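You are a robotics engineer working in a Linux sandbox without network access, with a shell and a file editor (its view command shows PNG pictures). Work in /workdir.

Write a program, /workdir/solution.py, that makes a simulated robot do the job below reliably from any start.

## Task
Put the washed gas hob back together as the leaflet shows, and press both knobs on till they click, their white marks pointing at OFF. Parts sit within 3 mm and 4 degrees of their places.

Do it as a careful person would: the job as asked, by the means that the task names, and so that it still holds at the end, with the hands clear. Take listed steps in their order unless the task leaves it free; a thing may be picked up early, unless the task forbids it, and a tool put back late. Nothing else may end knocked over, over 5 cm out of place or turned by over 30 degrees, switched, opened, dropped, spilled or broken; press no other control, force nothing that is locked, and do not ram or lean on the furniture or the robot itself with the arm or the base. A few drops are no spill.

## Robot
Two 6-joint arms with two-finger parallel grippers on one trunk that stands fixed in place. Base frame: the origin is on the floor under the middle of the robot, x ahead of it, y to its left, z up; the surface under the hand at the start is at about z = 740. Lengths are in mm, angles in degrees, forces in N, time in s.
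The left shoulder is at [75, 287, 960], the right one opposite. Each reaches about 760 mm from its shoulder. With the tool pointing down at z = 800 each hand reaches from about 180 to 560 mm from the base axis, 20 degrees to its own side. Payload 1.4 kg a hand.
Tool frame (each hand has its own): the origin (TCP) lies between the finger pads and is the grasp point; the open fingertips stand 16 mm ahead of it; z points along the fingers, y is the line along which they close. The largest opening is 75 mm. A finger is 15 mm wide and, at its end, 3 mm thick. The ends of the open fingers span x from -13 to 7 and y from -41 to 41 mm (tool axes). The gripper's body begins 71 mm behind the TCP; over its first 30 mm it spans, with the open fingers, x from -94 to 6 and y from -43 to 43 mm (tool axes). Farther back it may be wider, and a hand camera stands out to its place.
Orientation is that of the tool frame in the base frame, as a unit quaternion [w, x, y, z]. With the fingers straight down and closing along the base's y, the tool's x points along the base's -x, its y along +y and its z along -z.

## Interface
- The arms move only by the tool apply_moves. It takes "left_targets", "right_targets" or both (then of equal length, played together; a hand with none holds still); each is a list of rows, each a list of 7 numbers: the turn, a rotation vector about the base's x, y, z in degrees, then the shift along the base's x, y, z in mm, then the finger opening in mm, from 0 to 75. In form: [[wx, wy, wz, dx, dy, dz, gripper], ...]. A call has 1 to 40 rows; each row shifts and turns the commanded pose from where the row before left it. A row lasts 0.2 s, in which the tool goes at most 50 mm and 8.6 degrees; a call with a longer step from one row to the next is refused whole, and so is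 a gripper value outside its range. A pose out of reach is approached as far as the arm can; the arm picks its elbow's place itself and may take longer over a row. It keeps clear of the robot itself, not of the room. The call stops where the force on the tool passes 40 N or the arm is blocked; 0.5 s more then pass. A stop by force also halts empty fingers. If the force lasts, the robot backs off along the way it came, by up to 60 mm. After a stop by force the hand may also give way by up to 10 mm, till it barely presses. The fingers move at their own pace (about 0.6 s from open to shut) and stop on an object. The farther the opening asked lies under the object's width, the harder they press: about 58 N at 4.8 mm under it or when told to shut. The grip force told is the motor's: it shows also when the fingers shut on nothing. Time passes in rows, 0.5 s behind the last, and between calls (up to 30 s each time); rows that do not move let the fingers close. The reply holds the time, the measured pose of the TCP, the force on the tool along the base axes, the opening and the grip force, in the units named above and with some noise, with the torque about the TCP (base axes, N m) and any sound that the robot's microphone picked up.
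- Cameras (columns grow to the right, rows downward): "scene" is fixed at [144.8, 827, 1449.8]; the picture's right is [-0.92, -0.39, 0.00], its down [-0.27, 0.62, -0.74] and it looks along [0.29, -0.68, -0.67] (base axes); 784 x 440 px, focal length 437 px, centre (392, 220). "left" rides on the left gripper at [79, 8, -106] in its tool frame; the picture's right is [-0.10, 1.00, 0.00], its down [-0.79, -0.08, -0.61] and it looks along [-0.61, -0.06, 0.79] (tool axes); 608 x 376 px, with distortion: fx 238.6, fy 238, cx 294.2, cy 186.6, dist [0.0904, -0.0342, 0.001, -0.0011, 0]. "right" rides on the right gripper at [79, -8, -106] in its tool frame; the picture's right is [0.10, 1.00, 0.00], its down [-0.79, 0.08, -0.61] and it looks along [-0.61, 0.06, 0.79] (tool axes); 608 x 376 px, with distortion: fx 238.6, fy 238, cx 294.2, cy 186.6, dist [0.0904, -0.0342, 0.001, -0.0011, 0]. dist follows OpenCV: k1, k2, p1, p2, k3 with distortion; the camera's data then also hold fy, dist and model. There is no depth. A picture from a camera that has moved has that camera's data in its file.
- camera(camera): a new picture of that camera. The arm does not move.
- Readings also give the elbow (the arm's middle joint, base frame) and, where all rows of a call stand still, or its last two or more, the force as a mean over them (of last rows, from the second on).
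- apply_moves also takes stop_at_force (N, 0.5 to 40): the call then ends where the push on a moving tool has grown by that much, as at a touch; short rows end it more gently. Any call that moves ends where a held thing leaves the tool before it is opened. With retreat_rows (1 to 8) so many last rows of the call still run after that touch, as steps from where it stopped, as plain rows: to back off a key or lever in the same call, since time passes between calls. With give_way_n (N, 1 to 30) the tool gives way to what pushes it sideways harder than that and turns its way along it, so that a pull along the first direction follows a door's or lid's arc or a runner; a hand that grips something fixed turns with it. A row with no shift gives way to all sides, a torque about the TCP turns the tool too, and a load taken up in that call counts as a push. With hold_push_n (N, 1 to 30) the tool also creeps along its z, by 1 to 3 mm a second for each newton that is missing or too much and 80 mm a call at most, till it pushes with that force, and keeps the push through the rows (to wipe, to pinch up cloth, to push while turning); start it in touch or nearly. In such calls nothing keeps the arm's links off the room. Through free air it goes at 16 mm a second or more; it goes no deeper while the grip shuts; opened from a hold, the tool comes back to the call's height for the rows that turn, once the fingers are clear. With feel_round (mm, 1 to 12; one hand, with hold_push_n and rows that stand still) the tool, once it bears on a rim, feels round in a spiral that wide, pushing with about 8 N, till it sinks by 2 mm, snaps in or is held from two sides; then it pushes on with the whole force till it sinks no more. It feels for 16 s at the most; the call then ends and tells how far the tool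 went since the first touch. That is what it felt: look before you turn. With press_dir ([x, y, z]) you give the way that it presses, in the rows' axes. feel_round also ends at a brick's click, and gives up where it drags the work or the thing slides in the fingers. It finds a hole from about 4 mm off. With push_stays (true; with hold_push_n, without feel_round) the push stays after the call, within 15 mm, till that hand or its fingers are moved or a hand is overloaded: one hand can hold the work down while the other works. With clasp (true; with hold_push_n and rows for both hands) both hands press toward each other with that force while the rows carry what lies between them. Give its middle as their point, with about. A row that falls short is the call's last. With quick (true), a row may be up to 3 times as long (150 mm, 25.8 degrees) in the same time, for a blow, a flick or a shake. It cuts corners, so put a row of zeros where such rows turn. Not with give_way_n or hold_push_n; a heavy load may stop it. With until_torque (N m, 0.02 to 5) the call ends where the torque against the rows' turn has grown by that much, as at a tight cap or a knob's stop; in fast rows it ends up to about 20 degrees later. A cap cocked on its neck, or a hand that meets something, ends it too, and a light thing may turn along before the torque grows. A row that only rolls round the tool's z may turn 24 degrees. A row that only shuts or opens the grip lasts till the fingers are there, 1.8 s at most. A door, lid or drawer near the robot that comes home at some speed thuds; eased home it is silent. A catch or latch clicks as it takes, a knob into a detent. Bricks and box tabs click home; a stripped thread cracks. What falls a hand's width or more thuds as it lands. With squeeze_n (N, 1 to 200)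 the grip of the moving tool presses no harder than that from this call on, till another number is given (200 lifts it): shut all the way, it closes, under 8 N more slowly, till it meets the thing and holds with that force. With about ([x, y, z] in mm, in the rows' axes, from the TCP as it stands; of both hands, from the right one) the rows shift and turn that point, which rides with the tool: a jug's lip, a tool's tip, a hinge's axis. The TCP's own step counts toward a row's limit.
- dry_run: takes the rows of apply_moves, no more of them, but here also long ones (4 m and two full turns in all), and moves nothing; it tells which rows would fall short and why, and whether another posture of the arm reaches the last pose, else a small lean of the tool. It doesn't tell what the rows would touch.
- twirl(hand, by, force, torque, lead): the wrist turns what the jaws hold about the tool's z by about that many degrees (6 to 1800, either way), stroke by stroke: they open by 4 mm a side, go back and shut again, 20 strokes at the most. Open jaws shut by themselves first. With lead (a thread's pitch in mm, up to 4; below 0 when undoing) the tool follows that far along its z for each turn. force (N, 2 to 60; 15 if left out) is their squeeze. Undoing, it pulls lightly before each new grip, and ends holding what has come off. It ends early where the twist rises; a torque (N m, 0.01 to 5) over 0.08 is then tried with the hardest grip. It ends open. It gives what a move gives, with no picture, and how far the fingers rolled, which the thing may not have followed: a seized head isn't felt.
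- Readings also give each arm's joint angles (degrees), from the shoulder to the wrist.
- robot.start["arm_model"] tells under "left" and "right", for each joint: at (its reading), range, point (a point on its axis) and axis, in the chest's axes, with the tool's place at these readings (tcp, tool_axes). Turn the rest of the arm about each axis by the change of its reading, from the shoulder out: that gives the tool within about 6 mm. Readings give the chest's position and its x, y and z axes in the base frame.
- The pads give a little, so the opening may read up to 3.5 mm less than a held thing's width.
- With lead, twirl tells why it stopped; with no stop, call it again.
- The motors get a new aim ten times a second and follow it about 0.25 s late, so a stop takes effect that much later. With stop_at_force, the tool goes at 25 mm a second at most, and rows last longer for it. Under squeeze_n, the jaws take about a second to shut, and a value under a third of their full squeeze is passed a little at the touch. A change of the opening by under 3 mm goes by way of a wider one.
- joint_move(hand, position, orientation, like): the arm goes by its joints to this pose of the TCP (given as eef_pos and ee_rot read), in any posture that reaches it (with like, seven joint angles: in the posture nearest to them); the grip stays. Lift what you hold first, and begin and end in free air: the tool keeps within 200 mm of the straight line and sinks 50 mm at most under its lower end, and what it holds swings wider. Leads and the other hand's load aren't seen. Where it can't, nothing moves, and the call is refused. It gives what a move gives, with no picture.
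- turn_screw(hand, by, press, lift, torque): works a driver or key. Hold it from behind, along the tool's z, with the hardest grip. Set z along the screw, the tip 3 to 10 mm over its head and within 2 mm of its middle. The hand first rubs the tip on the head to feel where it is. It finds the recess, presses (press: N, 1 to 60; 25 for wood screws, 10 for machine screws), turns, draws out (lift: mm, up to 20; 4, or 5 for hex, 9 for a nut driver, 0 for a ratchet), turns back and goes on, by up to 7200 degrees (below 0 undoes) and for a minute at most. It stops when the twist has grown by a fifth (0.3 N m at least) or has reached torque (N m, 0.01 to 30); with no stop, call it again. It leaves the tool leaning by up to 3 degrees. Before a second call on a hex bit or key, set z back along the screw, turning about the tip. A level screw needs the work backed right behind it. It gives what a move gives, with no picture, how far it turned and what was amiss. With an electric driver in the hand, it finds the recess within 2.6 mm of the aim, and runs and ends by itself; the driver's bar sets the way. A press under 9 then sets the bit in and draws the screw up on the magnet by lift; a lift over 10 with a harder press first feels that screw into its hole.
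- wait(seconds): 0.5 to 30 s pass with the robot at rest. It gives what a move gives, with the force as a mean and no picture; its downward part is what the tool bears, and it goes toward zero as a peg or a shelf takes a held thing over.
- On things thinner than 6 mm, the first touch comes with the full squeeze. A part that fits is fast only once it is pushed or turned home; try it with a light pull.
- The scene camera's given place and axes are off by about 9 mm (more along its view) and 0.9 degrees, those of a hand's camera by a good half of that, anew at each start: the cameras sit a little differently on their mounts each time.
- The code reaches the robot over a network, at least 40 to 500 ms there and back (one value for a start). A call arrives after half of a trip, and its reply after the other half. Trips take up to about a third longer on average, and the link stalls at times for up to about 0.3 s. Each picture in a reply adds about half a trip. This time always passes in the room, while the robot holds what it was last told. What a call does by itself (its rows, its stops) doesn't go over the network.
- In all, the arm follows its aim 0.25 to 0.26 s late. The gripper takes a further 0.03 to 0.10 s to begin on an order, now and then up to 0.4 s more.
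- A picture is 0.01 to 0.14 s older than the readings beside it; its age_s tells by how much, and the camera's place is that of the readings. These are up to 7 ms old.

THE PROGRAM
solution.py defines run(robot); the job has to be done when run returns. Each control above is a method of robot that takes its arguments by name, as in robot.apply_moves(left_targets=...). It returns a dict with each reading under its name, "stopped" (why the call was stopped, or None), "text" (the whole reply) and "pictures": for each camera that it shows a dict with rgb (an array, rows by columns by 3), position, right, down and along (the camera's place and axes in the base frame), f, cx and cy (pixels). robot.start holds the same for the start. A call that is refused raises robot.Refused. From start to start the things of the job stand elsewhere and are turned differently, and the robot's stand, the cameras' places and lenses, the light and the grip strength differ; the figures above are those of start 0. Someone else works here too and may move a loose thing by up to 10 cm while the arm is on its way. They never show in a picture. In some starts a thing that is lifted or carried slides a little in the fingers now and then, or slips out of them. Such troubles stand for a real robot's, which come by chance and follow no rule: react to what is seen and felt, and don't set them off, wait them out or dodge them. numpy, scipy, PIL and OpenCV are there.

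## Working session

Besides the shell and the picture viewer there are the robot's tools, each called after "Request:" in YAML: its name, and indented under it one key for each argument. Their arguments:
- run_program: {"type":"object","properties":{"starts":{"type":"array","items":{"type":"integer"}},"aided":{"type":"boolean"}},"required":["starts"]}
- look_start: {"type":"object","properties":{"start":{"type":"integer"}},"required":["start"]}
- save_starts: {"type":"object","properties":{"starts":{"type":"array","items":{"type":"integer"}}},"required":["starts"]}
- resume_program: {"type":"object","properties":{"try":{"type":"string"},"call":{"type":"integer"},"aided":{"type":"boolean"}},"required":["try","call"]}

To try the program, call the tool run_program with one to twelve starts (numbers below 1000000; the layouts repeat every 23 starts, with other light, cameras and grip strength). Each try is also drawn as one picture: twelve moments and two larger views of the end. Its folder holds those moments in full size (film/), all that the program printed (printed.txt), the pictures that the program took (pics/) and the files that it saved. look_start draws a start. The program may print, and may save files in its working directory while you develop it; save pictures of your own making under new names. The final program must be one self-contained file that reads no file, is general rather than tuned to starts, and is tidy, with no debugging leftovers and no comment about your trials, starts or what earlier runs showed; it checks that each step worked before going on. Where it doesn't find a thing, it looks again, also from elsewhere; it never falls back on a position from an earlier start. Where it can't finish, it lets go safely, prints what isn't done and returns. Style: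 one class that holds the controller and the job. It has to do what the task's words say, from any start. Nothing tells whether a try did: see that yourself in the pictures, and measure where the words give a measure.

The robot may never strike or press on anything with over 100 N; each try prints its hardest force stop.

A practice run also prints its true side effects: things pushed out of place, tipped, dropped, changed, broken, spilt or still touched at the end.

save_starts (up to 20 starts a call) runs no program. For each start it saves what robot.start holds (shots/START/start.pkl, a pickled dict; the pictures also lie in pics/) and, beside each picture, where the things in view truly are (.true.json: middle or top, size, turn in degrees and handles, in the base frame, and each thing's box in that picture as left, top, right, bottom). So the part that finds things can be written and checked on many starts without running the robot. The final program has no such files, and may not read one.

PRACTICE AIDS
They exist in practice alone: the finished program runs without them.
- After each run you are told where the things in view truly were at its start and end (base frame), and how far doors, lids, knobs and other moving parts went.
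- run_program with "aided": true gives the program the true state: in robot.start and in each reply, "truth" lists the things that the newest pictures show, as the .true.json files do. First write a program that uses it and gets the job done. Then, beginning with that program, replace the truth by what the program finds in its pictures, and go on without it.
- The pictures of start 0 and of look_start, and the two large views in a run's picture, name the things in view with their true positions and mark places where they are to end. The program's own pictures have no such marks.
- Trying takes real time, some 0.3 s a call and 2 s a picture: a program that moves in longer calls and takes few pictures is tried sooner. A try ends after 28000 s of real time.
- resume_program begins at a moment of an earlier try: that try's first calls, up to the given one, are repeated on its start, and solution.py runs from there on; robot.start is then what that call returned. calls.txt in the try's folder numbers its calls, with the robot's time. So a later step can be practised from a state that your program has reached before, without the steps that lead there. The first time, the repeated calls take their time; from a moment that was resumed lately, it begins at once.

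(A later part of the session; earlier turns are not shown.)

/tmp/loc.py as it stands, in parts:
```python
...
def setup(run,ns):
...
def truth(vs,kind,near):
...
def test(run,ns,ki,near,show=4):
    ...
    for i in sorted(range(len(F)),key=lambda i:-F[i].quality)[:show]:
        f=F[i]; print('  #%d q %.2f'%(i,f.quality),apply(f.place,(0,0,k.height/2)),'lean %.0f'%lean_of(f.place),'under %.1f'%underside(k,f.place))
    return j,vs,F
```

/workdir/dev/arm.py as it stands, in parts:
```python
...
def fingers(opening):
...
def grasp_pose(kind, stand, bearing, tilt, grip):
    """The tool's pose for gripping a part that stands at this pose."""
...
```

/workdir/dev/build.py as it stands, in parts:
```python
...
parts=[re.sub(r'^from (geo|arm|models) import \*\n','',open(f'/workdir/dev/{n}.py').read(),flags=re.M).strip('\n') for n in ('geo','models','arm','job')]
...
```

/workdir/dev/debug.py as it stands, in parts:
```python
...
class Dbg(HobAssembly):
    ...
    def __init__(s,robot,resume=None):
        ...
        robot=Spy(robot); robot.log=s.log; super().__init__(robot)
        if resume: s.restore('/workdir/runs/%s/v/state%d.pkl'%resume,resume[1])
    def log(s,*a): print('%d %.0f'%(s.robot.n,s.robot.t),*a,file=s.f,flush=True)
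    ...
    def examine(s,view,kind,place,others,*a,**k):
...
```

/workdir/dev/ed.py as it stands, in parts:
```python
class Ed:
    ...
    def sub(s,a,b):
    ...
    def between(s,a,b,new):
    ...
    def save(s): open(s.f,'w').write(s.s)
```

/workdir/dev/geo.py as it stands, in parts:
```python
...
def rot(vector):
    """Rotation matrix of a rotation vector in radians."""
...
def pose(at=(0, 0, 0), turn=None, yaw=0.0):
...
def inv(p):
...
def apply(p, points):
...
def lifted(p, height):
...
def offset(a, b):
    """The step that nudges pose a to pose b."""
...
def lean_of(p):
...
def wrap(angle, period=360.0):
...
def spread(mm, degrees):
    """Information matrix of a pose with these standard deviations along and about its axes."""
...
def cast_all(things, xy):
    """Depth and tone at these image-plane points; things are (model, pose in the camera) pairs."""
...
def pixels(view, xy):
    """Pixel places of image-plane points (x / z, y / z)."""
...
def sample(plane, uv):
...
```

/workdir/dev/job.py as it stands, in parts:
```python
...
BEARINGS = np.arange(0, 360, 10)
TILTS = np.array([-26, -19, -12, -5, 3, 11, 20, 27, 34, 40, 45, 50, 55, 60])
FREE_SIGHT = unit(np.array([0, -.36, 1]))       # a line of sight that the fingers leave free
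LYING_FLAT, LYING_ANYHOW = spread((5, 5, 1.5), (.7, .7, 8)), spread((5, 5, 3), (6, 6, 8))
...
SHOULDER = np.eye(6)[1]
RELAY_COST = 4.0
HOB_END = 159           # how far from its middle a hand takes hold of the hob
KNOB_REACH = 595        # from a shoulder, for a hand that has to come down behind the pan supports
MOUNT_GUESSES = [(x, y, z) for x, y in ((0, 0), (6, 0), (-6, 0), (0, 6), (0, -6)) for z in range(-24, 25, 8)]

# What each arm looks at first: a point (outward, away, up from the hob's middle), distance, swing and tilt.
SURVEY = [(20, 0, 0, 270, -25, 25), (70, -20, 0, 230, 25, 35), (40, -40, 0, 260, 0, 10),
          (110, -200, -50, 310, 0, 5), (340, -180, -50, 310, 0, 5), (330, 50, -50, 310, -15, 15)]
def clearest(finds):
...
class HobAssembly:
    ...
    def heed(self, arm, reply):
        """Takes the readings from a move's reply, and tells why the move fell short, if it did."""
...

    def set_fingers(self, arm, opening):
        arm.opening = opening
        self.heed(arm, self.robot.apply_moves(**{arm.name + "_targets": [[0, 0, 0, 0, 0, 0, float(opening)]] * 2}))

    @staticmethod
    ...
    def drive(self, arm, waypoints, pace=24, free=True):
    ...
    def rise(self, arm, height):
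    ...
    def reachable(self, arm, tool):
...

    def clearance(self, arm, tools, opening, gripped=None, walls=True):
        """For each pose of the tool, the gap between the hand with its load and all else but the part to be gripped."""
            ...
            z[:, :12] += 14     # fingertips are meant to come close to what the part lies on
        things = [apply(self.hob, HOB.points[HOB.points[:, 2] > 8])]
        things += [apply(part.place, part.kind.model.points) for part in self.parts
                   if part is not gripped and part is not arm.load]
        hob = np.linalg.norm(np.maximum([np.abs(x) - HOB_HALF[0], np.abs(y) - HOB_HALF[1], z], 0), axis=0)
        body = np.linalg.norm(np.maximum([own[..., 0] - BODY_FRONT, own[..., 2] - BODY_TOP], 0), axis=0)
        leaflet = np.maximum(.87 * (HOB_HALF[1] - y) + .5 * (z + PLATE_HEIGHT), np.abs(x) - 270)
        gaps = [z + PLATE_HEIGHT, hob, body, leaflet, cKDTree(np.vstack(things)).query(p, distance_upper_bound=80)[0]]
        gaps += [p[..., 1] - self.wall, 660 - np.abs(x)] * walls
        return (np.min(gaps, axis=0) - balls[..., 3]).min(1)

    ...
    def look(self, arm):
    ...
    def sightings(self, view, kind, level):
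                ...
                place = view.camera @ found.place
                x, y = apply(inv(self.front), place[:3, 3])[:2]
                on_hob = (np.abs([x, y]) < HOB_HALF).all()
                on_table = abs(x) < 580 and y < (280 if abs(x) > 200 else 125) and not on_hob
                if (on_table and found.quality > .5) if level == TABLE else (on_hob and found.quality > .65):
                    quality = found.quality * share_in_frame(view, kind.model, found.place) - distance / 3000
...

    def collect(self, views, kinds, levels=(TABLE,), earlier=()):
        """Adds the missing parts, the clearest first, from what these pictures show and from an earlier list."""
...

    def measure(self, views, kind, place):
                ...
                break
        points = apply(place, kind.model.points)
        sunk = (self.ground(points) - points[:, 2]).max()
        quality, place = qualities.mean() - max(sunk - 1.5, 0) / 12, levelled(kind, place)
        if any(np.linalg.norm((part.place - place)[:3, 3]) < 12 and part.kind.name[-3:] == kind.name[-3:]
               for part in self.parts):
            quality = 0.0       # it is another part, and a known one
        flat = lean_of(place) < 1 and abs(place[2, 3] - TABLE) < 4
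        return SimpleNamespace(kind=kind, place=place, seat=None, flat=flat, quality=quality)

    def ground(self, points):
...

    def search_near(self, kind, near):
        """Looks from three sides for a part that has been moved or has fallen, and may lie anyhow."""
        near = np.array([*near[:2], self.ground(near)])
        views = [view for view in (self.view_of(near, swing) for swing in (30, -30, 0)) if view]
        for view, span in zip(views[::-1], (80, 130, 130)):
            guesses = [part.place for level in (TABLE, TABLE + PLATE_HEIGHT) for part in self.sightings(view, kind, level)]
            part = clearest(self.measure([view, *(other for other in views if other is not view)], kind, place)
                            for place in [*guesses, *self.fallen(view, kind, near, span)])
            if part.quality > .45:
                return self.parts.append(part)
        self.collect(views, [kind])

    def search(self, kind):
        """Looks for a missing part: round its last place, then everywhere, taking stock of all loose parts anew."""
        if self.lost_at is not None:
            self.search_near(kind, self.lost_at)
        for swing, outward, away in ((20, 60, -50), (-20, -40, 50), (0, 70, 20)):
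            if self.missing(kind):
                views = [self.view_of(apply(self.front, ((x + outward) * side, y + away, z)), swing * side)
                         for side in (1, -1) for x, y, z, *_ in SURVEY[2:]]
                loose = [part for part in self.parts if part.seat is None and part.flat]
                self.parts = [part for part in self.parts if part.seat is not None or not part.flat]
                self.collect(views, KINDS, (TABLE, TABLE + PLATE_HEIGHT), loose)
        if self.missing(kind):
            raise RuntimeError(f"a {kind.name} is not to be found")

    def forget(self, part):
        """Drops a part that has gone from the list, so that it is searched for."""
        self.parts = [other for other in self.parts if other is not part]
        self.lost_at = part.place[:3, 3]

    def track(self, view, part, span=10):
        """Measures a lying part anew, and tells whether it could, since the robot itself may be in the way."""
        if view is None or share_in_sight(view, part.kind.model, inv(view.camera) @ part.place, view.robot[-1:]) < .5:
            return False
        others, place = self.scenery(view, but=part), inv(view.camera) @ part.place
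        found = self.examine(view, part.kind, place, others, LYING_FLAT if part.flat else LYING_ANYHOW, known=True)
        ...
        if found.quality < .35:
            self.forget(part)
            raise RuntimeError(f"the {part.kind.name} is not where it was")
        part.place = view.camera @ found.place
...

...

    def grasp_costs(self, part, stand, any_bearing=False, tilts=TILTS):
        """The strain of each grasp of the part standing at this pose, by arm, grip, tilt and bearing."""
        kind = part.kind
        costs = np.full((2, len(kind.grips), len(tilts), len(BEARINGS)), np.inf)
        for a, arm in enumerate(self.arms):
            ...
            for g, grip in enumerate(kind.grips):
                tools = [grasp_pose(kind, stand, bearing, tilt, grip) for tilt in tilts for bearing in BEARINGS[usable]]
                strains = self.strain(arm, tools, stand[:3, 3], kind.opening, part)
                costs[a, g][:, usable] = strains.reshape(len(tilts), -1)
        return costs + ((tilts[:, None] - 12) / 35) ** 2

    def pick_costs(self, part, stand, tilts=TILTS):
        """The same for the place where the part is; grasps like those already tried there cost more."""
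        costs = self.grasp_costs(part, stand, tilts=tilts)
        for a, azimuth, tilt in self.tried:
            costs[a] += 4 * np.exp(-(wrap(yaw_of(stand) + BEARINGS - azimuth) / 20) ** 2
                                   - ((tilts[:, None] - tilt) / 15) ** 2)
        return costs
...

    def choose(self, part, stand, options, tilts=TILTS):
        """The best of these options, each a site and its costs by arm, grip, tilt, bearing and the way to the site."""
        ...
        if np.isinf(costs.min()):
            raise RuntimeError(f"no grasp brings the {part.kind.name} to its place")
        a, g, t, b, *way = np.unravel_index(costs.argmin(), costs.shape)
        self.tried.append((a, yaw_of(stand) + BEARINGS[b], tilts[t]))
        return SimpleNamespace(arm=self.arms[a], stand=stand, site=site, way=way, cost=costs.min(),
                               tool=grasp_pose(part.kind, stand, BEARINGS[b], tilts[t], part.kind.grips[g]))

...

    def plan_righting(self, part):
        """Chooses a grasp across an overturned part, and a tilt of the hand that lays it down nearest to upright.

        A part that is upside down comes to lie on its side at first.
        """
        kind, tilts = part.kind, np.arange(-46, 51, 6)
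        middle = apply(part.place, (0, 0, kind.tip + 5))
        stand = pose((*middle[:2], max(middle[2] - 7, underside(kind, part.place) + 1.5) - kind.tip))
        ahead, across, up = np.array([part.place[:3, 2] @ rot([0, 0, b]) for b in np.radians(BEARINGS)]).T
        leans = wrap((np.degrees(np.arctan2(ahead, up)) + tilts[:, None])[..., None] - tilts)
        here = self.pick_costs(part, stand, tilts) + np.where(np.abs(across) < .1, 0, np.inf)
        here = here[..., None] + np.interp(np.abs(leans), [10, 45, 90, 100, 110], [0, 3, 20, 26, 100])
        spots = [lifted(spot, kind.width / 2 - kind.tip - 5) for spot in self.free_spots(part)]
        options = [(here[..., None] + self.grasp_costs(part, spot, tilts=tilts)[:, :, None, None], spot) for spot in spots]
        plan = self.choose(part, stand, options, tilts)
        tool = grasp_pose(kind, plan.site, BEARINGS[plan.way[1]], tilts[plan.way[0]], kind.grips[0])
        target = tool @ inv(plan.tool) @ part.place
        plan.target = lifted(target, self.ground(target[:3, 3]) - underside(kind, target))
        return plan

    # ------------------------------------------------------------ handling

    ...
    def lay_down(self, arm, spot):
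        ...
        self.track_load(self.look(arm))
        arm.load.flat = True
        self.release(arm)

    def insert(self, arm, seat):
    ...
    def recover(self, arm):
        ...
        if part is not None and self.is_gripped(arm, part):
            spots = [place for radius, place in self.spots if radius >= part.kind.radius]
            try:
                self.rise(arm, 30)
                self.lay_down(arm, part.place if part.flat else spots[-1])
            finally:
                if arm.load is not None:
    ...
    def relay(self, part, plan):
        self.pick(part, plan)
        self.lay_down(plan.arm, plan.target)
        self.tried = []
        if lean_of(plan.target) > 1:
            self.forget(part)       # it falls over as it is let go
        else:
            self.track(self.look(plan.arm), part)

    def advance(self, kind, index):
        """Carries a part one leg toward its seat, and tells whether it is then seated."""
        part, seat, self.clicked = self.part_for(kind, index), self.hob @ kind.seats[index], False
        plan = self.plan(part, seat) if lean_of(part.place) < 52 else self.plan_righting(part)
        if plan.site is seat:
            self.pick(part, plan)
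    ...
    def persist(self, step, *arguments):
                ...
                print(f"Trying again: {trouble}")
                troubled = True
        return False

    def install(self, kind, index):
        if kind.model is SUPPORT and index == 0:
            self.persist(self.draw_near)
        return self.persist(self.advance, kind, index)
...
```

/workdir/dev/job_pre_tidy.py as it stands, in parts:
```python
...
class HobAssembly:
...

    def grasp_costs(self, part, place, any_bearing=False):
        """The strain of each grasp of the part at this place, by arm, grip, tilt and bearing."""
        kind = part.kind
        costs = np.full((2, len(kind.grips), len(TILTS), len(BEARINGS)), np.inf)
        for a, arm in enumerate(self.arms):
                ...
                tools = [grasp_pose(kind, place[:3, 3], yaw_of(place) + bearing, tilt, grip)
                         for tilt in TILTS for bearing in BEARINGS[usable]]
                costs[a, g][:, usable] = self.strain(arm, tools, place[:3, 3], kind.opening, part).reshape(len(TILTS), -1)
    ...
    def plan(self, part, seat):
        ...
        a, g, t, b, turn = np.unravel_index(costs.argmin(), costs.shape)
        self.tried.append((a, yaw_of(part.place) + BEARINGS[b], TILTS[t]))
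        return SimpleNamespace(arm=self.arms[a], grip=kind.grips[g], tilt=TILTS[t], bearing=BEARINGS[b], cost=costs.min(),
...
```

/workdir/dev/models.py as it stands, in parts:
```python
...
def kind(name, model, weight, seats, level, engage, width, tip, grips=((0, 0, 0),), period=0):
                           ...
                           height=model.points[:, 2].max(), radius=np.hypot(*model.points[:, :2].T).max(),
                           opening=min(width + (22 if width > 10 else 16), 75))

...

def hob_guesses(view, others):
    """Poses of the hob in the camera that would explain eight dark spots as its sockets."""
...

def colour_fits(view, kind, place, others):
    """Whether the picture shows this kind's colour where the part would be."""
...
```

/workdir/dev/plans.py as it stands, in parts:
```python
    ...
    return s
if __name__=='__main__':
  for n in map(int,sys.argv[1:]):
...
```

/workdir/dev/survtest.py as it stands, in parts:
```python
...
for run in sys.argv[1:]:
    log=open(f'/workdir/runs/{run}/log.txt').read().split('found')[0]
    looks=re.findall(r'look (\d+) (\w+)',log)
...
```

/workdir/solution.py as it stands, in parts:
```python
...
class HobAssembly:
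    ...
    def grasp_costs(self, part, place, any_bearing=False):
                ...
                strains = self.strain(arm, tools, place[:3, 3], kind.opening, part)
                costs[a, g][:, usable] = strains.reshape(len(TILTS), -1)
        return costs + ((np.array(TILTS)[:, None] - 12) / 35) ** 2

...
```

View /tmp/p.png

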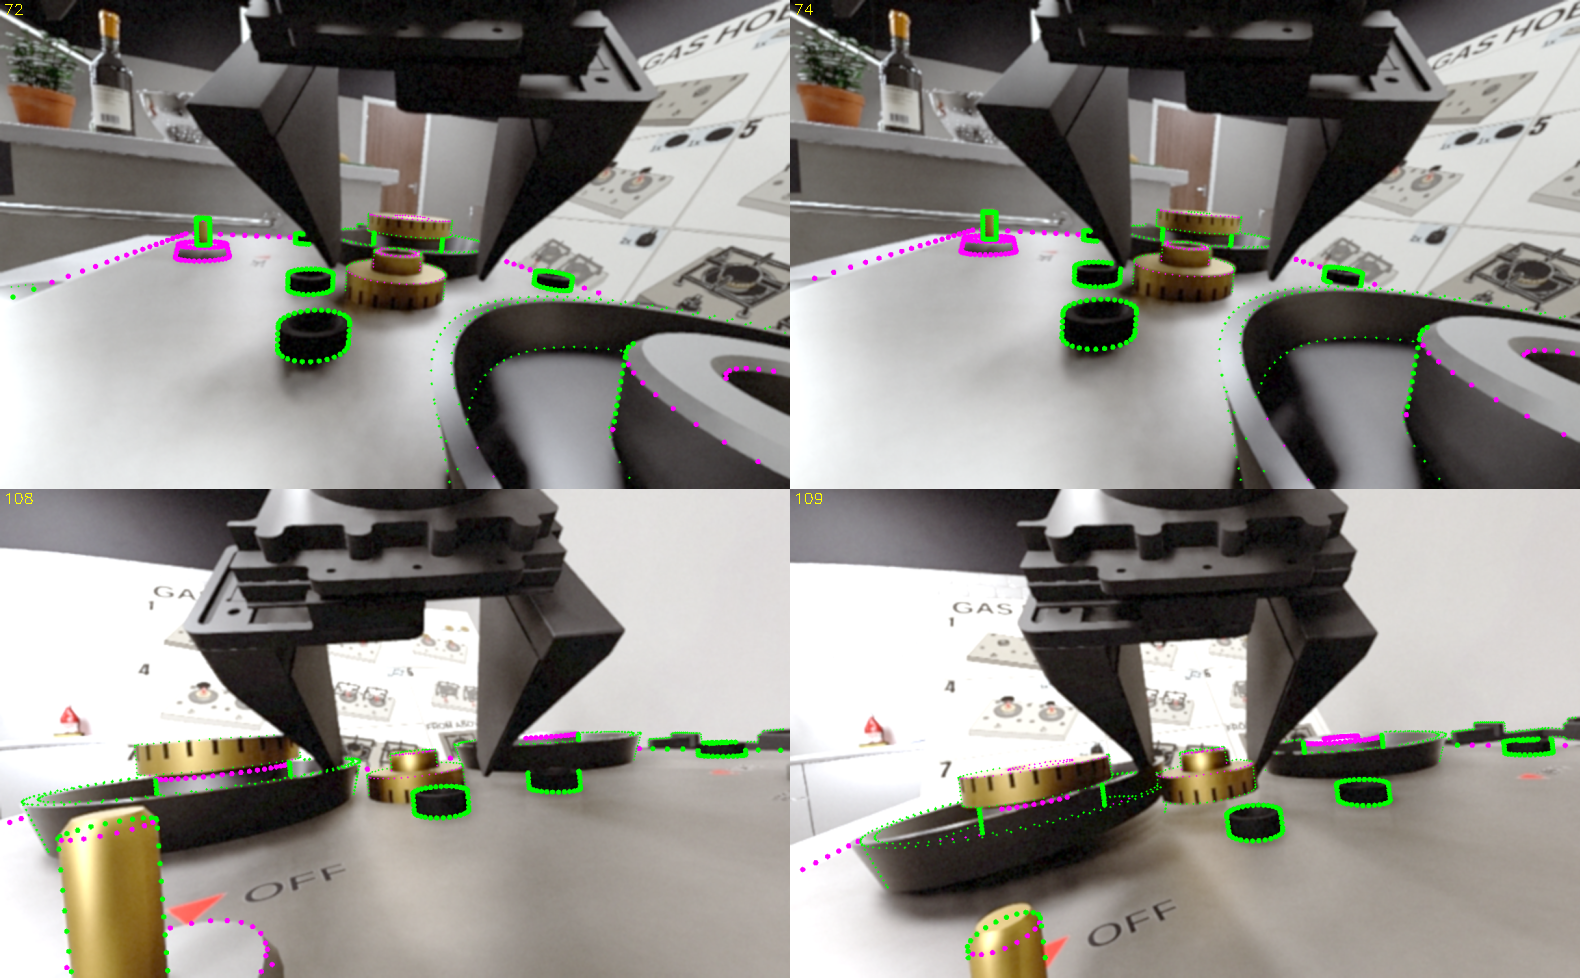

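```bash
cd /workdir && cp dev/job.py dev/job_v6pre.py && cd dev && cat ed.py && PYTHONPATH=. python3 - <<'E'
from ed import Ed
e=Ed('job.py')
e.sub('''RELAY_COST = 4.0
''','''RELAY_COST = 4.0
OVERTURNED = 52         # the lean from which a small part has to be set upright before it can be put in place
# What it costs to bring an overturned part to the hob's edge at a lean (below 0: with its top toward the hand).
RIGHTING_COST = [-180, -172, -165, -135, -120, -40, 10, 45, 60, 165, 172], [9, 9, 40, 8, 2, 0, 0, 6, 40, 40, 9]
''')
e.sub('''    def set_fingers(self, arm, opening):
        arm.opening = opening
        self.heed(arm, self.robot.apply_moves(**{arm.name + "_targets": [[0, 0, 0, 0, 0, 0, float(opening)]] * 2}))
''','''    def set_fingers(self, arm, opening, **squeeze):
        arm.opening, rows = opening, [[0, 0, 0, 0, 0, 0, float(opening)]] * 2
        self.heed(arm, self.robot.apply_moves(**{arm.name + "_targets": rows}, **squeeze))
''')
e.sub('''                x, y = apply(inv(self.front), place[:3, 3])[:2]
                on_hob = (np.abs([x, y]) < HOB_HALF).all()
                on_table = abs(x) < 580 and y < (280 if abs(x) > 200 else 125) and not on_hob
''','''                on_hob = (np.abs(apply(inv(self.front), place[:3, 3])[:2]) < HOB_HALF).all()
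                on_table = self.in_bounds(place) and not on_hob
''')
e.sub('''    def collect(self, views''','''    def in_bounds(self, place):
        """Whether a part can lie here; what shows behind the hob is the leaflet's drawing of one."""
        x, y = apply(inv(self.front), place[:3, 3])[:2]
        return abs(x) < 580 and y < (280 if abs(x) > 200 else 125)

    def collect(self, views''')
e.between('''        points = apply(place, kind.model.points)
        sunk''','''        flat = lean_of(place) < 1 and''','''        points = apply(place, kind.model.points)
        gap = (points[:, 2] - self.ground(points)).min()
        propped = self.obstacles().query(points)[0].min() < 10
        quality = qualities.mean() * self.in_bounds(place) - max(-gap - 1.5, 0 if propped else gap - 2, 0) / 12
        place = levelled(kind, place)
        if any(np.linalg.norm((part.place - place)[:3, 3]) < 12 and part.kind.name[-3:] == kind.name[-3:]
               for part in self.parts):
            quality = 0.0       # it is another part, and a known one
''')
e.sub('''        things = [apply(self.hob, HOB.points[HOB.points[:, 2] > 8])]
        things += [apply(part.place, part.kind.model.points) for part in self.parts
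                   if part is not gripped and part is not arm.load]
''','''        things = self.obstacles(gripped, arm.load).query(p, distance_upper_bound=80)[0]
''')
e.sub('''        gaps = [z + PLATE_HEIGHT, hob, body, leaflet, cKDTree(np.vstack(things)).query(p, distance_upper_bound=80)[0]]
        gaps += [p[..., 1] - self.wall, 660 - np.abs(x)] * walls
''','''        gaps = [z + PLATE_HEIGHT, hob, body, leaflet, things] + [p[..., 1] - self.wall, 660 - np.abs(x)] * walls
''')
e.sub('''    def clearance(self, arm''','''    def obstacles(self, *but):
        """A search tree of points on the known parts and on what stands up from the hob."""
        things = [apply(part.place, part.kind.model.points) for part in self.parts
                  if all(part is not other for other in but)]
        return cKDTree(np.vstack([apply(self.hob, HOB.points[HOB.points[:, 2] > 8]), *things]))

    def clearance(self, arm''')
e.between('''    def search_near(self''','''    def forget(self''','''    def search_near(self, kind, near):
        """Looks from three sides for a part that has been moved or has fallen, and may lie anyhow."""
        near = np.array([*near[:2], self.ground(near)])
        views = [view for view in (self.view_of(near, swing) for swing in (30, -30, 0)) if view]
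        seats = [self.hob @ seat for seat in kind.seats if np.linalg.norm(apply(self.hob, seat[:3, 3]) - near) < 130]
        for view, span in zip(views[::-1], (80, 130, 130)):
            guesses = [seat @ place for seat in seats for place in near_misses(kind) if span < 100]
            guesses += [part.place for level in LEVELS for part in self.sightings(view, kind, level)]
            part = clearest(self.measure([view, *(other for other in views if other is not view)], kind, place)
                            for place in [*guesses, *self.fallen(view, kind, near, span)])
            if part.quality > .45:
                return self.parts.append(part)
        self.collect(views, [kind])

    def search_all_over(self, swing, outward, away):
        """Takes stock of the loose parts anew, from viewpoints that are swung and shifted by so much."""
        views = [self.view_of(apply(self.front, ((x + outward) * side, y + away, z)), swing * side)
                 for side in (1, -1) for x, y, z, *_ in SURVEY[2:]]
        loose = [part for part in self.parts if part.seat is None and part.flat]
        self.parts = [part for part in self.parts if part.seat is not None or not part.flat]
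        self.collect(views, KINDS, LEVELS, loose)

    def search(self, kind):
        """Looks for a missing part round its last place, and then everywhere."""
        if self.lost_at is not None:
            self.search_near(kind, self.lost_at)
        for viewpoints in ((20, 60, -50), (-20, -40, 50), (0, 70, 20)):
            if self.missing(kind):
                self.search_all_over(*viewpoints)
                if len(kind.seats) == 1 and not self.missing(kind):     # only a close look tells which side is up
                    self.forget(next(part for part in self.parts if part.kind is kind))
                    self.search_near(kind, self.lost_at)
        if self.missing(kind):
            raise LookupError(f"a {kind.name} is not to be found")

''')
e.sub('''TILTS[:, None] - 12''','''TILTS[:, None] - 12''') if False else None
e.sub('''any_bearing=False, tilts=TILTS):''','''any_bearing=False):''')
e.sub('''len(kind.grips), len(tilts), len(BEARINGS))''','''len(kind.grips), len(TILTS), len(BEARINGS))''')
e.sub('''for tilt in tilts for bearing''','''for tilt in TILTS for bearing''')
e.sub('''strains.reshape(len(tilts), -1)
        return costs + ((tilts[:, None] - 12) / 35) ** 2''','''strains.reshape(len(TILTS), -1)
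        return costs + ((TILTS[:, None] - 12) / 35) ** 2''')
e.sub('''def pick_costs(self, part, stand, tilts=TILTS):''','''def pick_costs(self, part, stand):''')
e.sub('''self.grasp_costs(part, stand, tilts=tilts)''','''self.grasp_costs(part, stand)''')
e.sub('''- ((tilts[:, None] - tilt) / 15)''','''- ((TILTS[:, None] - tilt) / 15)''')
e.sub('''options, tilts=TILTS):''','''options):''')
e.sub('''            raise RuntimeError(f"no grasp brings''','''            self.forget(part)
            raise RuntimeError(f"no grasp brings''')
e.sub('''BEARINGS[b], tilts[t]))''','''BEARINGS[b], TILTS[t]))''')
e.sub('''BEARINGS[b], tilts[t], part''','''BEARINGS[b], TILTS[t], part''')
e.between('''    def plan_righting(self''','''    # ------------------------------------------------------------ handling''','''    def plan_righting(self, part):
        """Chooses a grasp across an overturned part, and a tilt of the hand that turns it well toward upright.

        The part goes to the hob's front edge; if need be still upside down, since it can be gripped better there.
        """
        kind, middle = part.kind, apply(part.place, part.kind.pivot)
        stand = pose((*middle[:2], max(middle[2] - 7, underside(kind, part.place) + 1.5) - kind.tip))
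        ahead, across, up = np.array([part.place[:3, 2] @ rot([0, 0, b]) for b in np.radians(BEARINGS)]).T
        leans = wrap((np.degrees(np.arctan2(ahead, up)) + TILTS[:, None])[..., None] - TILTS)
        here = self.pick_costs(part, stand) + np.where(np.abs(across) < .1, 0, np.inf)
        here = here[..., None] + np.interp(leans, *RIGHTING_COST)
        sites = [self.hob @ pose((x, 45 - HOB_HALF[1], 0), yaw=90) for x in (-152, 0, 152)]
        plan = self.choose(part, stand, [(here + self.grasp_costs(part, site)[:, :, None, None, :, 0], site)
                                         for site in sites if self.is_free(kind, site, but=part)])
        target = grasp_pose(kind, plan.site, 0, TILTS[plan.way[0]], kind.grips[0]) @ inv(plan.tool) @ part.place
        plan.target = lifted(target, plan.site[2, 3] - underside(kind, target))
        return plan

''')
e.sub('''        arm.load.flat = True
        self.release(arm)
''','''        arm.load.flat = lean_of(spot) < 1
        self.release(arm)

    def tip_upright(self, plan):
        """Drags the held part's low side over the hob's edge, so that it turns between the lightly closed fingers."""
        arm, kind = plan.arm, plan.arm.load.kind
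        low, high = .45 * kind.radius, .75 * kind.radius
        way = [(-90, 0, 60), (-90, 0, low), (-60, 0, low), (-45, 0, high), (0, 0, high), kind.pivot + [0, 0, 2]]
        tools = [pose(at - apply(plan.target, kind.pivot)) @ plan.target @ inv(arm.grip) for at in apply(plan.site, way)]
        self.travel(arm, tools[0])
        self.look(arm)
        self.drive(arm, [self.reachable(arm, tools[1])], pace=8)
        try:
            self.set_fingers(arm, 0, squeeze_n=6)
            self.drive(arm, [self.reachable(arm, tool) for tool in tools[2:]], pace=4, free=False)
            self.release(arm)
        finally:
            self.set_fingers(arm, arm.opening, squeeze_n=200)
''')
e.sub('''            spots = [place for radius, place in self.spots if radius >= part.kind.radius]
            try:
                self.rise(arm, 30)
                self.lay_down(arm, part.place if part.flat else spots[-1])
''','''            spots = [part.place] + [place for radius, place in self.spots if radius >= part.kind.radius]
            try:
                self.rise(arm, 30)
                self.lay_down(arm, part.place if part.flat or lean_of(part.place) > OVERTURNED else spots[-1])
''')
e.sub('''        self.pick(part, plan)
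        self.lay_down(plan.arm, plan.target)
        self.tried = []
        if lean_of(plan.target) > 1:
            self.forget(part)       # it falls over as it is let go
''','''        self.pick(part, plan)
        if plan.target[:3, 2] @ plan.site[:3, 0] < -.4:
            self.tip_upright(plan)
        else:
            self.lay_down(plan.arm, plan.target)
        self.tried = []
        if lean_of(plan.target) > 1:
            self.forget(part)       # how it has come to lie remains to be seen
''')
e.sub('''        plan = self.plan(part, seat) if lean_of(part.place) < 52 else self.plan_righting(part)
''','''        miss = offset(seat, part.place)
        if not kind.period and np.linalg.norm(miss[:3]) < 3 and miss[2] < 1.5 and lean_of(part.place) < 1:
            part.place, part.seat = seat, index     # it has fallen into its place
            return True
        overturned = lean_of(part.place) > OVERTURNED and kind.radius < 50
        plan = self.plan_righting(part) if overturned else self.plan(part, seat)
''')
e.sub('''                troubled = True
        return False
''','''                troubled = True
            except LookupError as trouble:
                print(f"Giving up: {trouble}")
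                break
        return False
''')
e.sub('''FREE_SIGHT =''','''LEVELS = TABLE, TABLE + PLATE_HEIGHT
FREE_SIGHT =''')
e.save()
e=Ed('models.py')
e.sub('''                           opening=min(''','''                           pivot=np.array([0, 0, tip + 5]), opening=min(''')
e.sub('''def hob_guesses(''','''def near_misses(kind):
    """The ways in which a part may lie that has fallen onto its seat, as poses in the seat's frame."""
    ways = [pose((out, 0, height), rot([0, np.radians(lean), 0]))
            for out, height, lean in ((12, kind.engage, 0), (24, kind.engage, 0), (40, 0, 30))]
    return [pose()] + [pose(yaw=turn) @ way @ pose(yaw=-turn) for way in ways for turn in range(0, 360, 45)]


def hob_guesses(''')
e.save()
E
cat > /tmp/loc2.py <<'E'
import sys; sys.path.insert(0,'/tmp')
from loc import *
def near(run,n,ki,at,show=3):
    j,vs=setup(run,[n,n+1,n+2]); k=KINDS[ki]; it=iter(vs); j.view_of=lambda *a:next(it); C=[]
    m=j.measure
    def meas(*a): f=m(*a); C.append(f); return f
    j.measure=meas; j.collect=lambda *a:None; j.wall=-460; t=time.time(); j.search_near(k,np.array(at,float)); T=truth(vs,k,np.array(at,float))
    print(run,n,k.name,'%.0fs'%(time.time()-t),T and (T['centre'],T['tilt']),'MISSING' if j.missing(k) else ''); last=None; c=0
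    for i in sorted(range(len(C)),key=lambda i:-C[i].quality):
        f=C[i]; p=np.array([*apply(f.place,(0,0,k.height/2)),lean_of(f.place)/3])
        if last is None or np.abs(p-last).max()>2.5:
            print('    #%d q %.2f'%(i,f.quality),p[:3].round(1),'lean %.0f'%(3*p[3])); c+=1; last=p
            if c==show: break
if __name__=='__main__':
    import re,glob
    cv2.setNumThreads(1)
    for a in sys.argv[1:]:
        run,ns=a.split(':'); run=glob.glob('/workdir/runs/'+run)[0].split('/')[-1]
        for l in open(f'/workdir/runs/{run}/log.txt'):
            m=re.search(r'NEAR (.*) views (\d+) (\d+) near \[(.*?)\]',l)
            if m and (ns=='' or m[2] in ns.split(',')) and int(m[3])-int(m[2])==2: near(run,int(m[2]),[k.name for k in KINDS].index(m[1]),[float(x) for x in m[4].split()])
E
cd /workdir; (python3 /tmp/loc2.py 049*323:97 049*325:128,146 049*326:113,71 > /tmp/a.txt 2>&1 &  python3 /tmp/loc2.py 049*327:88 049*328:132 049*329:132,162 049*324:73,19 > /tmp/b.txt 2>&1; wait); cat /tmp/a.txt /tmp/b.txt
```

```text
class Ed:
    def __init__(s,f): s.f='/workdir/dev/'+f; s.s=open(s.f).read()
    def sub(s,a,b):
        assert s.s.count(a)==1,(s.s.count(a),a); s.s=s.s.replace(a,b); return s
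    def between(s,a,b,new):
        assert s.s.count(a)==1,(s.s.count(a),a); i=s.s.index(a); j=s.s.index(b,i); s.s=s.s[:i]+new+s.s[j:]; return s
    def save(s): open(s.f,'w').write(s.s)
049_start323 97 large burner cap 13s ([649.0, 54.0, 822.0], 0) 
    #0 q 0.76 [634.4  52.  821.4] lean 0
    #4 q 0.55 [638.2  57.9 825.1] lean 12
    #15 q 0.52 [629.8  52.7 824.5] lean 0
049_start325 128 large burner cap 14s ([318.0, 346.0, 748.0], 0) 
    #0 q 0.97 [310.8 343.6 746.1] lean 0
    #24 q 0.76 [311.2 343.4 752.9] lean 178
    #5 q 0.39 [310.5 343.1 744.6] lean 11
049_start325 146 small burner cap 11s ([518.0, -85.0, 822.0], 0) 
    #22 q 0.46 [485.8 -59.1 813.8] lean 39
    #4 q 0.39 [506.1 -87.2 835.9] lean 0
    #29 q 0.33 [490.3 -90.2 805.2] lean 28
049_start326 71 small burner crown 28s ([524.0, -87.0, 811.0], 54) 
    #69 q 0.47 [528.4 -91.  815.8] lean 116
    #40 q 0.31 [526.5 -94.4 818.4] lean 112
    #12 q 0.29 [ 543.3 -112.8  816.4] lean 0
049_start326 113 large burner cap 10s ([515.0, 88.0, 829.0], 0) 
    #13 q 0.62 [522.   80.7 828.4] lean 0
    #4 q 0.37 [527.1  76.7 824.9] lean 0
    #1 q 0.19 [525.9  51.7 822.9] lean 0
049_start327 88 large burner cap 12s ([626.0, 172.0, 822.0], 0) 
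    #8 q 0.46 [610.9 162.7 828.2] lean 13
    #1 q 0.45 [623.2 154.8 819.2] lean 18
    #26 q 0.44 [685.4 175.  823.5] lean 0
049_start328 132 large burner cap 14s ([358.0, 162.0, 748.0], 0) 
    #1 q 0.95 [357.3 163.4 747.2] lean 0
    #6 q 0.71 [358.5 162.7 748.6] lean 19
    #25 q 0.63 [357.7 163.2 754.5] lean 178
049_start329 132 large burner cap 13s ([287.0, -513.0, 748.0], 180) 
    #2 q 0.81 [ 290.  -510.5  745.7] lean 0
    #23 q 0.65 [ 290.4 -510.8  752.7] lean 178
    #7 q 0.60 [ 288.6 -509.3  747. ] lean 0
049_start329 162 large burner cap 13s ([329.0, -439.0, 748.0], 0) 
    #0 q 0.93 [ 332.8 -437.3  748.5] lean 0
    #25 q 0.71 [ 330.3 -437.1  754.3] lean 170
    #5 q 0.71 [ 331.  -437.1  747.9] lean 10
049_start324 19 drip ring 11s ([615.0, 61.0, 813.0], 17) 
    #13 q 0.51 [629.6  65.9 813.3] lean 17
    #4 q 0.27 [635.8  53.4 813.6] lean 6
    #36 q 0.21 [608.2  73.5 818.6] lean 24
049_start324 73 small burner crown 11s ([615.0, -154.0, 811.0], 0) 
    #28 q 0.68 [ 634.1 -149.8  809.6] lean 13
    #26 q 0.67 [ 633.3 -149.2  812. ] lean 0
    #3 q 0.65 [ 634.5 -148.3  824. ] lean 0
```

```bash
cd /workdir && cat > /tmp/cr.py <<'E'
import sys; sys.path.insert(0,'/tmp')
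from loc import *
rows=[]
for a in sys.argv[1:]:
    run,n,x,y,z,r=a.split(':'); run=glob.glob('/workdir/runs/'+run)[0].split('/')[-1]
    rows.append(np.hstack([crop(v,inv(v.camera)@pose((float(x),float(y),float(z))),float(r),250) for v in (view(run,int(n)+i) for i in range(3))]))
if len(rows)%2: rows.append(0*rows[0])
cv2.imwrite('/tmp/p.png',np.vstack([np.hstack(rows[i:i+2]) for i in range(0,len(rows),2)]))
E
python3 /tmp/cr.py 049*329:132:290:-510:748:40 049*329:162:332:-437:748:40 049*328:132:357:163:748:40 049*328:142:402:-263:748:40 049*325:128:311:343:748:40 049*325:118:412:3:798:40 049*325:146:505:-85:820:60 049*327:88:615:165:820:60
```

```text
(no output)
```

View /tmp/p.png

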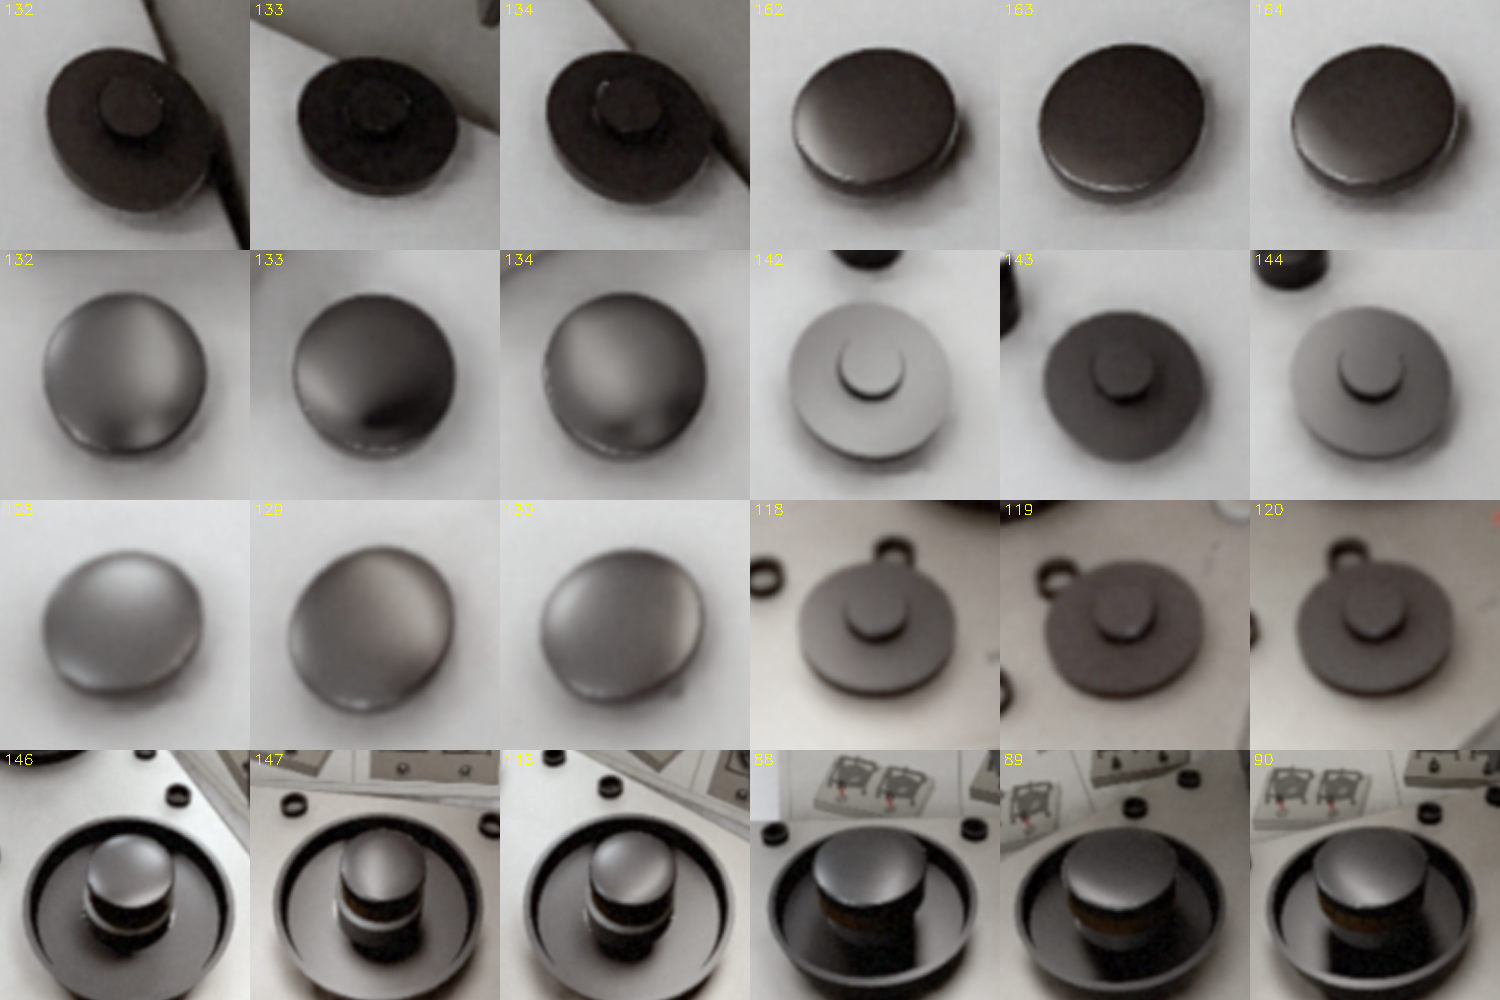

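```bash
cd /workdir/dev && PYTHONPATH=. python3 - <<'E'
from ed import Ed
e=Ed('models.py')
e.sub('''def colour_fits(''','''def spigot_contrast(view, kind, place):
    """How much darker the picture is where a cap's spigot would show its flank, if that side faced the camera."""
    eye = inv(place)[:3, 3]
    out, height = np.linspace([.15 * kind.radius, 11], [.6 * kind.radius, 4], 12).T
    ways = np.arctan2(eye[1], eye[0]) + np.radians(np.arange(-40, 41, 10))
    p = apply(place, [np.c_[out * np.cos(way), out * np.sin(way), 11 + height * np.sign(eye[2])] for way in ways])
    profile = sample(view.grey, pixels(view, p[..., :2] / p[..., 2:])).mean(0) + 5
    return np.log(min(profile[:4].max(), profile[-4:].max()) / profile[3:-3].min())


def colour_fits(''')
e.save()
E
cat > /tmp/t.py <<'E'
import sys; sys.path.insert(0,'/tmp')
from loc import *
import re
cv2.setNumThreads(1)
for f in sorted(glob.glob('/workdir/runs/049*/log.txt')):
    run=f.split('/')[-2]; L=open(f).read().split('\n')
    for i,l in enumerate(L):
        m=re.search(r'NEAR (.* cap) views (\d+) (\d+) near \[(.*?)\] truth \((.*)\) cpu',l)
        if not m or int(m[3])-int(m[2])!=2: continue
        n=int(m[2]); j,vs=setup(run,[n,n+1,n+2]); k=KINDS[[k.name for k in KINDS].index(m[1])]; T=eval(m[5])
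        if T[0][2]<700: continue
        if T[0][2]==822:
            seat=j.hob@k.seats[0]; print(run,n,'SEATED',[round(j.examine(v,k,inv(v.camera)@seat,j.scenery(v),spread(.7,1),(3,2,2)).quality,2) for v in vs],[round(spigot_contrast(v,k,inv(v.camera)@seat),2) for v in vs]); continue
        mm=re.search(r'q ([-\d.]+) \[(.*?)\] lean (\d+)',L[i+1]); c=np.array([float(v) for v in mm[2].split()]); out=[]
        if T[0][2]>825: continue
        for flip in (0,1):
            p=pose((*c[:2],j.ground(c)+8.25),rot([np.pi*flip,0,0]))@pose((0,0,-8.25)); g=j.measure(vs,k,p)
            out.append('%d: q %.2f %s'%(flip,g.quality,np.array([spigot_contrast(v,k,inv(v.camera)@g.place) for v in vs])))
        print(run,n,T[1],*out)
        seat=j.hob@k.seats[0]; print('      empty seat',[round(j.examine(v,k,inv(v.camera)@seat,j.scenery(v),spread(.7,1),(3,2,2)).quality,2) for v in vs]) if np.linalg.norm(seat[:2,3]-c[:2])<200 else 0
E
python3 /tmp/t.py
```

```text
049_start323 97 SEATED [np.float64(0.79), np.float64(0.68), np.float64(0.73)] [np.float32(0.0), np.float32(0.01), np.float32(0.01)]
049_start324 90 180 0: q 0.65 [1.87 2.16 2.25] 1: q 0.93 [1.89 2.12 2.26]
049_start324 98 180 0: q 0.67 [1.67 1.88 1.93] 1: q 0.79 [1.58 1.88 1.68]
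049_start325 90 180 0: q 0.32 [1.55 0.   0.  ] 1: q 0.66 [1.58 0.   0.  ]
049_start325 99 172 0: q 0.74 [0.9  0.65 0.88] 1: q 0.90 [1.1  0.94 1.17]
      empty seat [0.0, 0.0, 0.0]
049_start325 108 180 0: q 0.68 [1.12 1.07 1.07] 1: q 0.91 [1.12 1.09 1.06]
049_start325 118 180 0: q 0.69 [1.39 0.95 1.29] 1: q 1.00 [1.21 1.   1.13]
      empty seat [0.0, 0.0, 0.0]
049_start325 128 0 0: q 0.98 [0. 0. 0.] 1: q 0.72 [0. 0. 0.]
049_start325 132 0 0: q 0.93 [0.   0.13 0.  ] 1: q 0.68 [0.   0.14 0.  ]
049_start325 146 SEATED [0.0, np.float64(0.57), np.float64(0.52)] [np.float32(0.01), np.float32(0.0), np.float32(0.0)]
049_start325 154 SEATED [0.0, 0.0, 0.0] [np.float32(0.0), np.float32(0.0), np.float32(0.0)]
049_start327 88 SEATED [np.float64(0.57), 0.0, np.float64(0.58)] [np.float32(0.0), np.float32(0.0), np.float32(0.0)]
049_start328 132 0 0: q 0.95 [0. 0. 0.] 1: q 0.62 [0. 0. 0.]
049_start328 142 180 0: q 0.71 [1.53 1.05 1.49] 1: q 0.88 [1.49 1.   1.55]
049_start328 150 180 0: q 0.64 [1.68 1.49 1.56] 1: q 0.82 [1.75 1.43 1.69]
049_start328 160 180 0: q 0.69 [1.57 1.47 1.59] 1: q 0.94 [1.49 1.55 1.52]
049_start328 171 180 0: q 0.63 [1.49 1.56 1.65] 1: q 0.90 [1.62 1.56 1.67]
049_start328 178 180 0: q 0.71 [1.66 1.5  1.43] 1: q 0.93 [1.63 1.38 1.51]
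049_start328 186 180 0: q 0.72 [1.68 1.52 1.48] 1: q 0.84 [1.72 1.5  1.54]
049_start329 108 180 0: q 0.56 [1.83 1.4  1.54] 1: q 0.89 [1.7  1.25 1.33]
      empty seat [0.0, 0.0, 0.0]
049_start329 114 180 0: q 0.55 [1.9  1.51 1.8 ] 1: q 0.90 [1.75 1.35 1.68]
      empty seat [0.0, 0.0, 0.0]
049_start329 123 180 0: q 0.77 [0.88 0.41 0.79] 1: q 0.76 [0.86 0.38 0.76]
049_start329 132 180 0: q 0.81 [0.83 0.4  0.61] 1: q 0.63 [0.75 0.37 0.57]
049_start329 142 180 0: q 0.79 [0.86 0.35 0.65] 1: q 0.67 [0.84 0.24 0.6 ]
049_start329 152 180 0: q 0.77 [0.78 0.23 0.74] 1: q 0.62 [0.75 0.14 0.69]
049_start329 162 0 0: q 0.91 [0.   0.02 0.  ] 1: q 0.44 [0.   0.02 0.  ]
```

```bash
cd /workdir && cat > /tmp/t2.py <<'E'
import sys; sys.path.insert(0,'/tmp')
from loc import *
import models
for run,n,ki in (('049_start325',146,4),('049_start327',88,3),('049_start326',113,3),('049_start323',97,3)):
    j,vs=setup(run,[n,n+1,n+2]); k=KINDS[ki]; seat=j.hob@k.seats[0]
    for v in vs:
        p=inv(v.camera)@seat; o=j.scenery(v); f=j.examine(v,k,p,o,spread(.7,1),(3,2,2),known=True)
        steps = np.linspace(-1.5, 1.5, 21) * k.radius
        P = apply(p, k.model.centre) + [(x, y, 0) for x in steps for y in steps]; xy=P[:,:2]/P[:,2:]
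        own=cast_all([(k.model,p)],xy)[0]; other=cast_all(o,xy)[0]; rgb = sample(v.rgb, pixels(v, xy)[None])[0]
        print(run,v.n,'q %.2f n %d'%(f.quality,f.count),colour_fits(v,k,f.place,o),np.median(rgb[own<other],axis=0),np.percentile(rgb[np.isinf(own)],70,axis=0))
E
python3 /tmp/t2.py
```

```text
049_start325 146 q 0.30 n 13 True [71.38 70.11 69.96] [71.72 70.32 69.34]
049_start325 147 q 0.57 n 28 True [53.36 49.29 48.14] [91.98 87.91 85.34]
049_start325 148 q 0.52 n 23 True [68.34 64.97 63.74] [77.08 74.45 74.15]
049_start327 88 q 0.57 n 24 True [39.65 38.37 37.84] [79.23 76.54 71.88]
049_start327 89 q 0.47 n 17 True [26.02 23.34 22.48] [57.24 53.78 47.58]
049_start327 90 q 0.58 n 26 True [35.73 33.41 32.46] [69.01 65.49 61.62]
049_start326 113 q 0.00 n 0 True [74.53 68.62 59.2 ] [79.08 76.01 72.83]
049_start326 114 q 0.49 n 18 True [30.34 25.57 23.62] [62.66 58.62 52.54]
049_start326 115 q 0.00 n 0 True [56.95 51.83 42.88] [76.11 71.97 68.39]
049_start323 97 q 0.79 n 32 True [46.97 45.23 44.94] [97.28 94.87 90.43]
049_start323 98 q 0.68 n 27 True [30.72 28.45 27.84] [61.96 57.88 52.54]
049_start323 99 q 0.73 n 31 True [38.24 36.03 35.57] [83.84 81.88 74.91]
```

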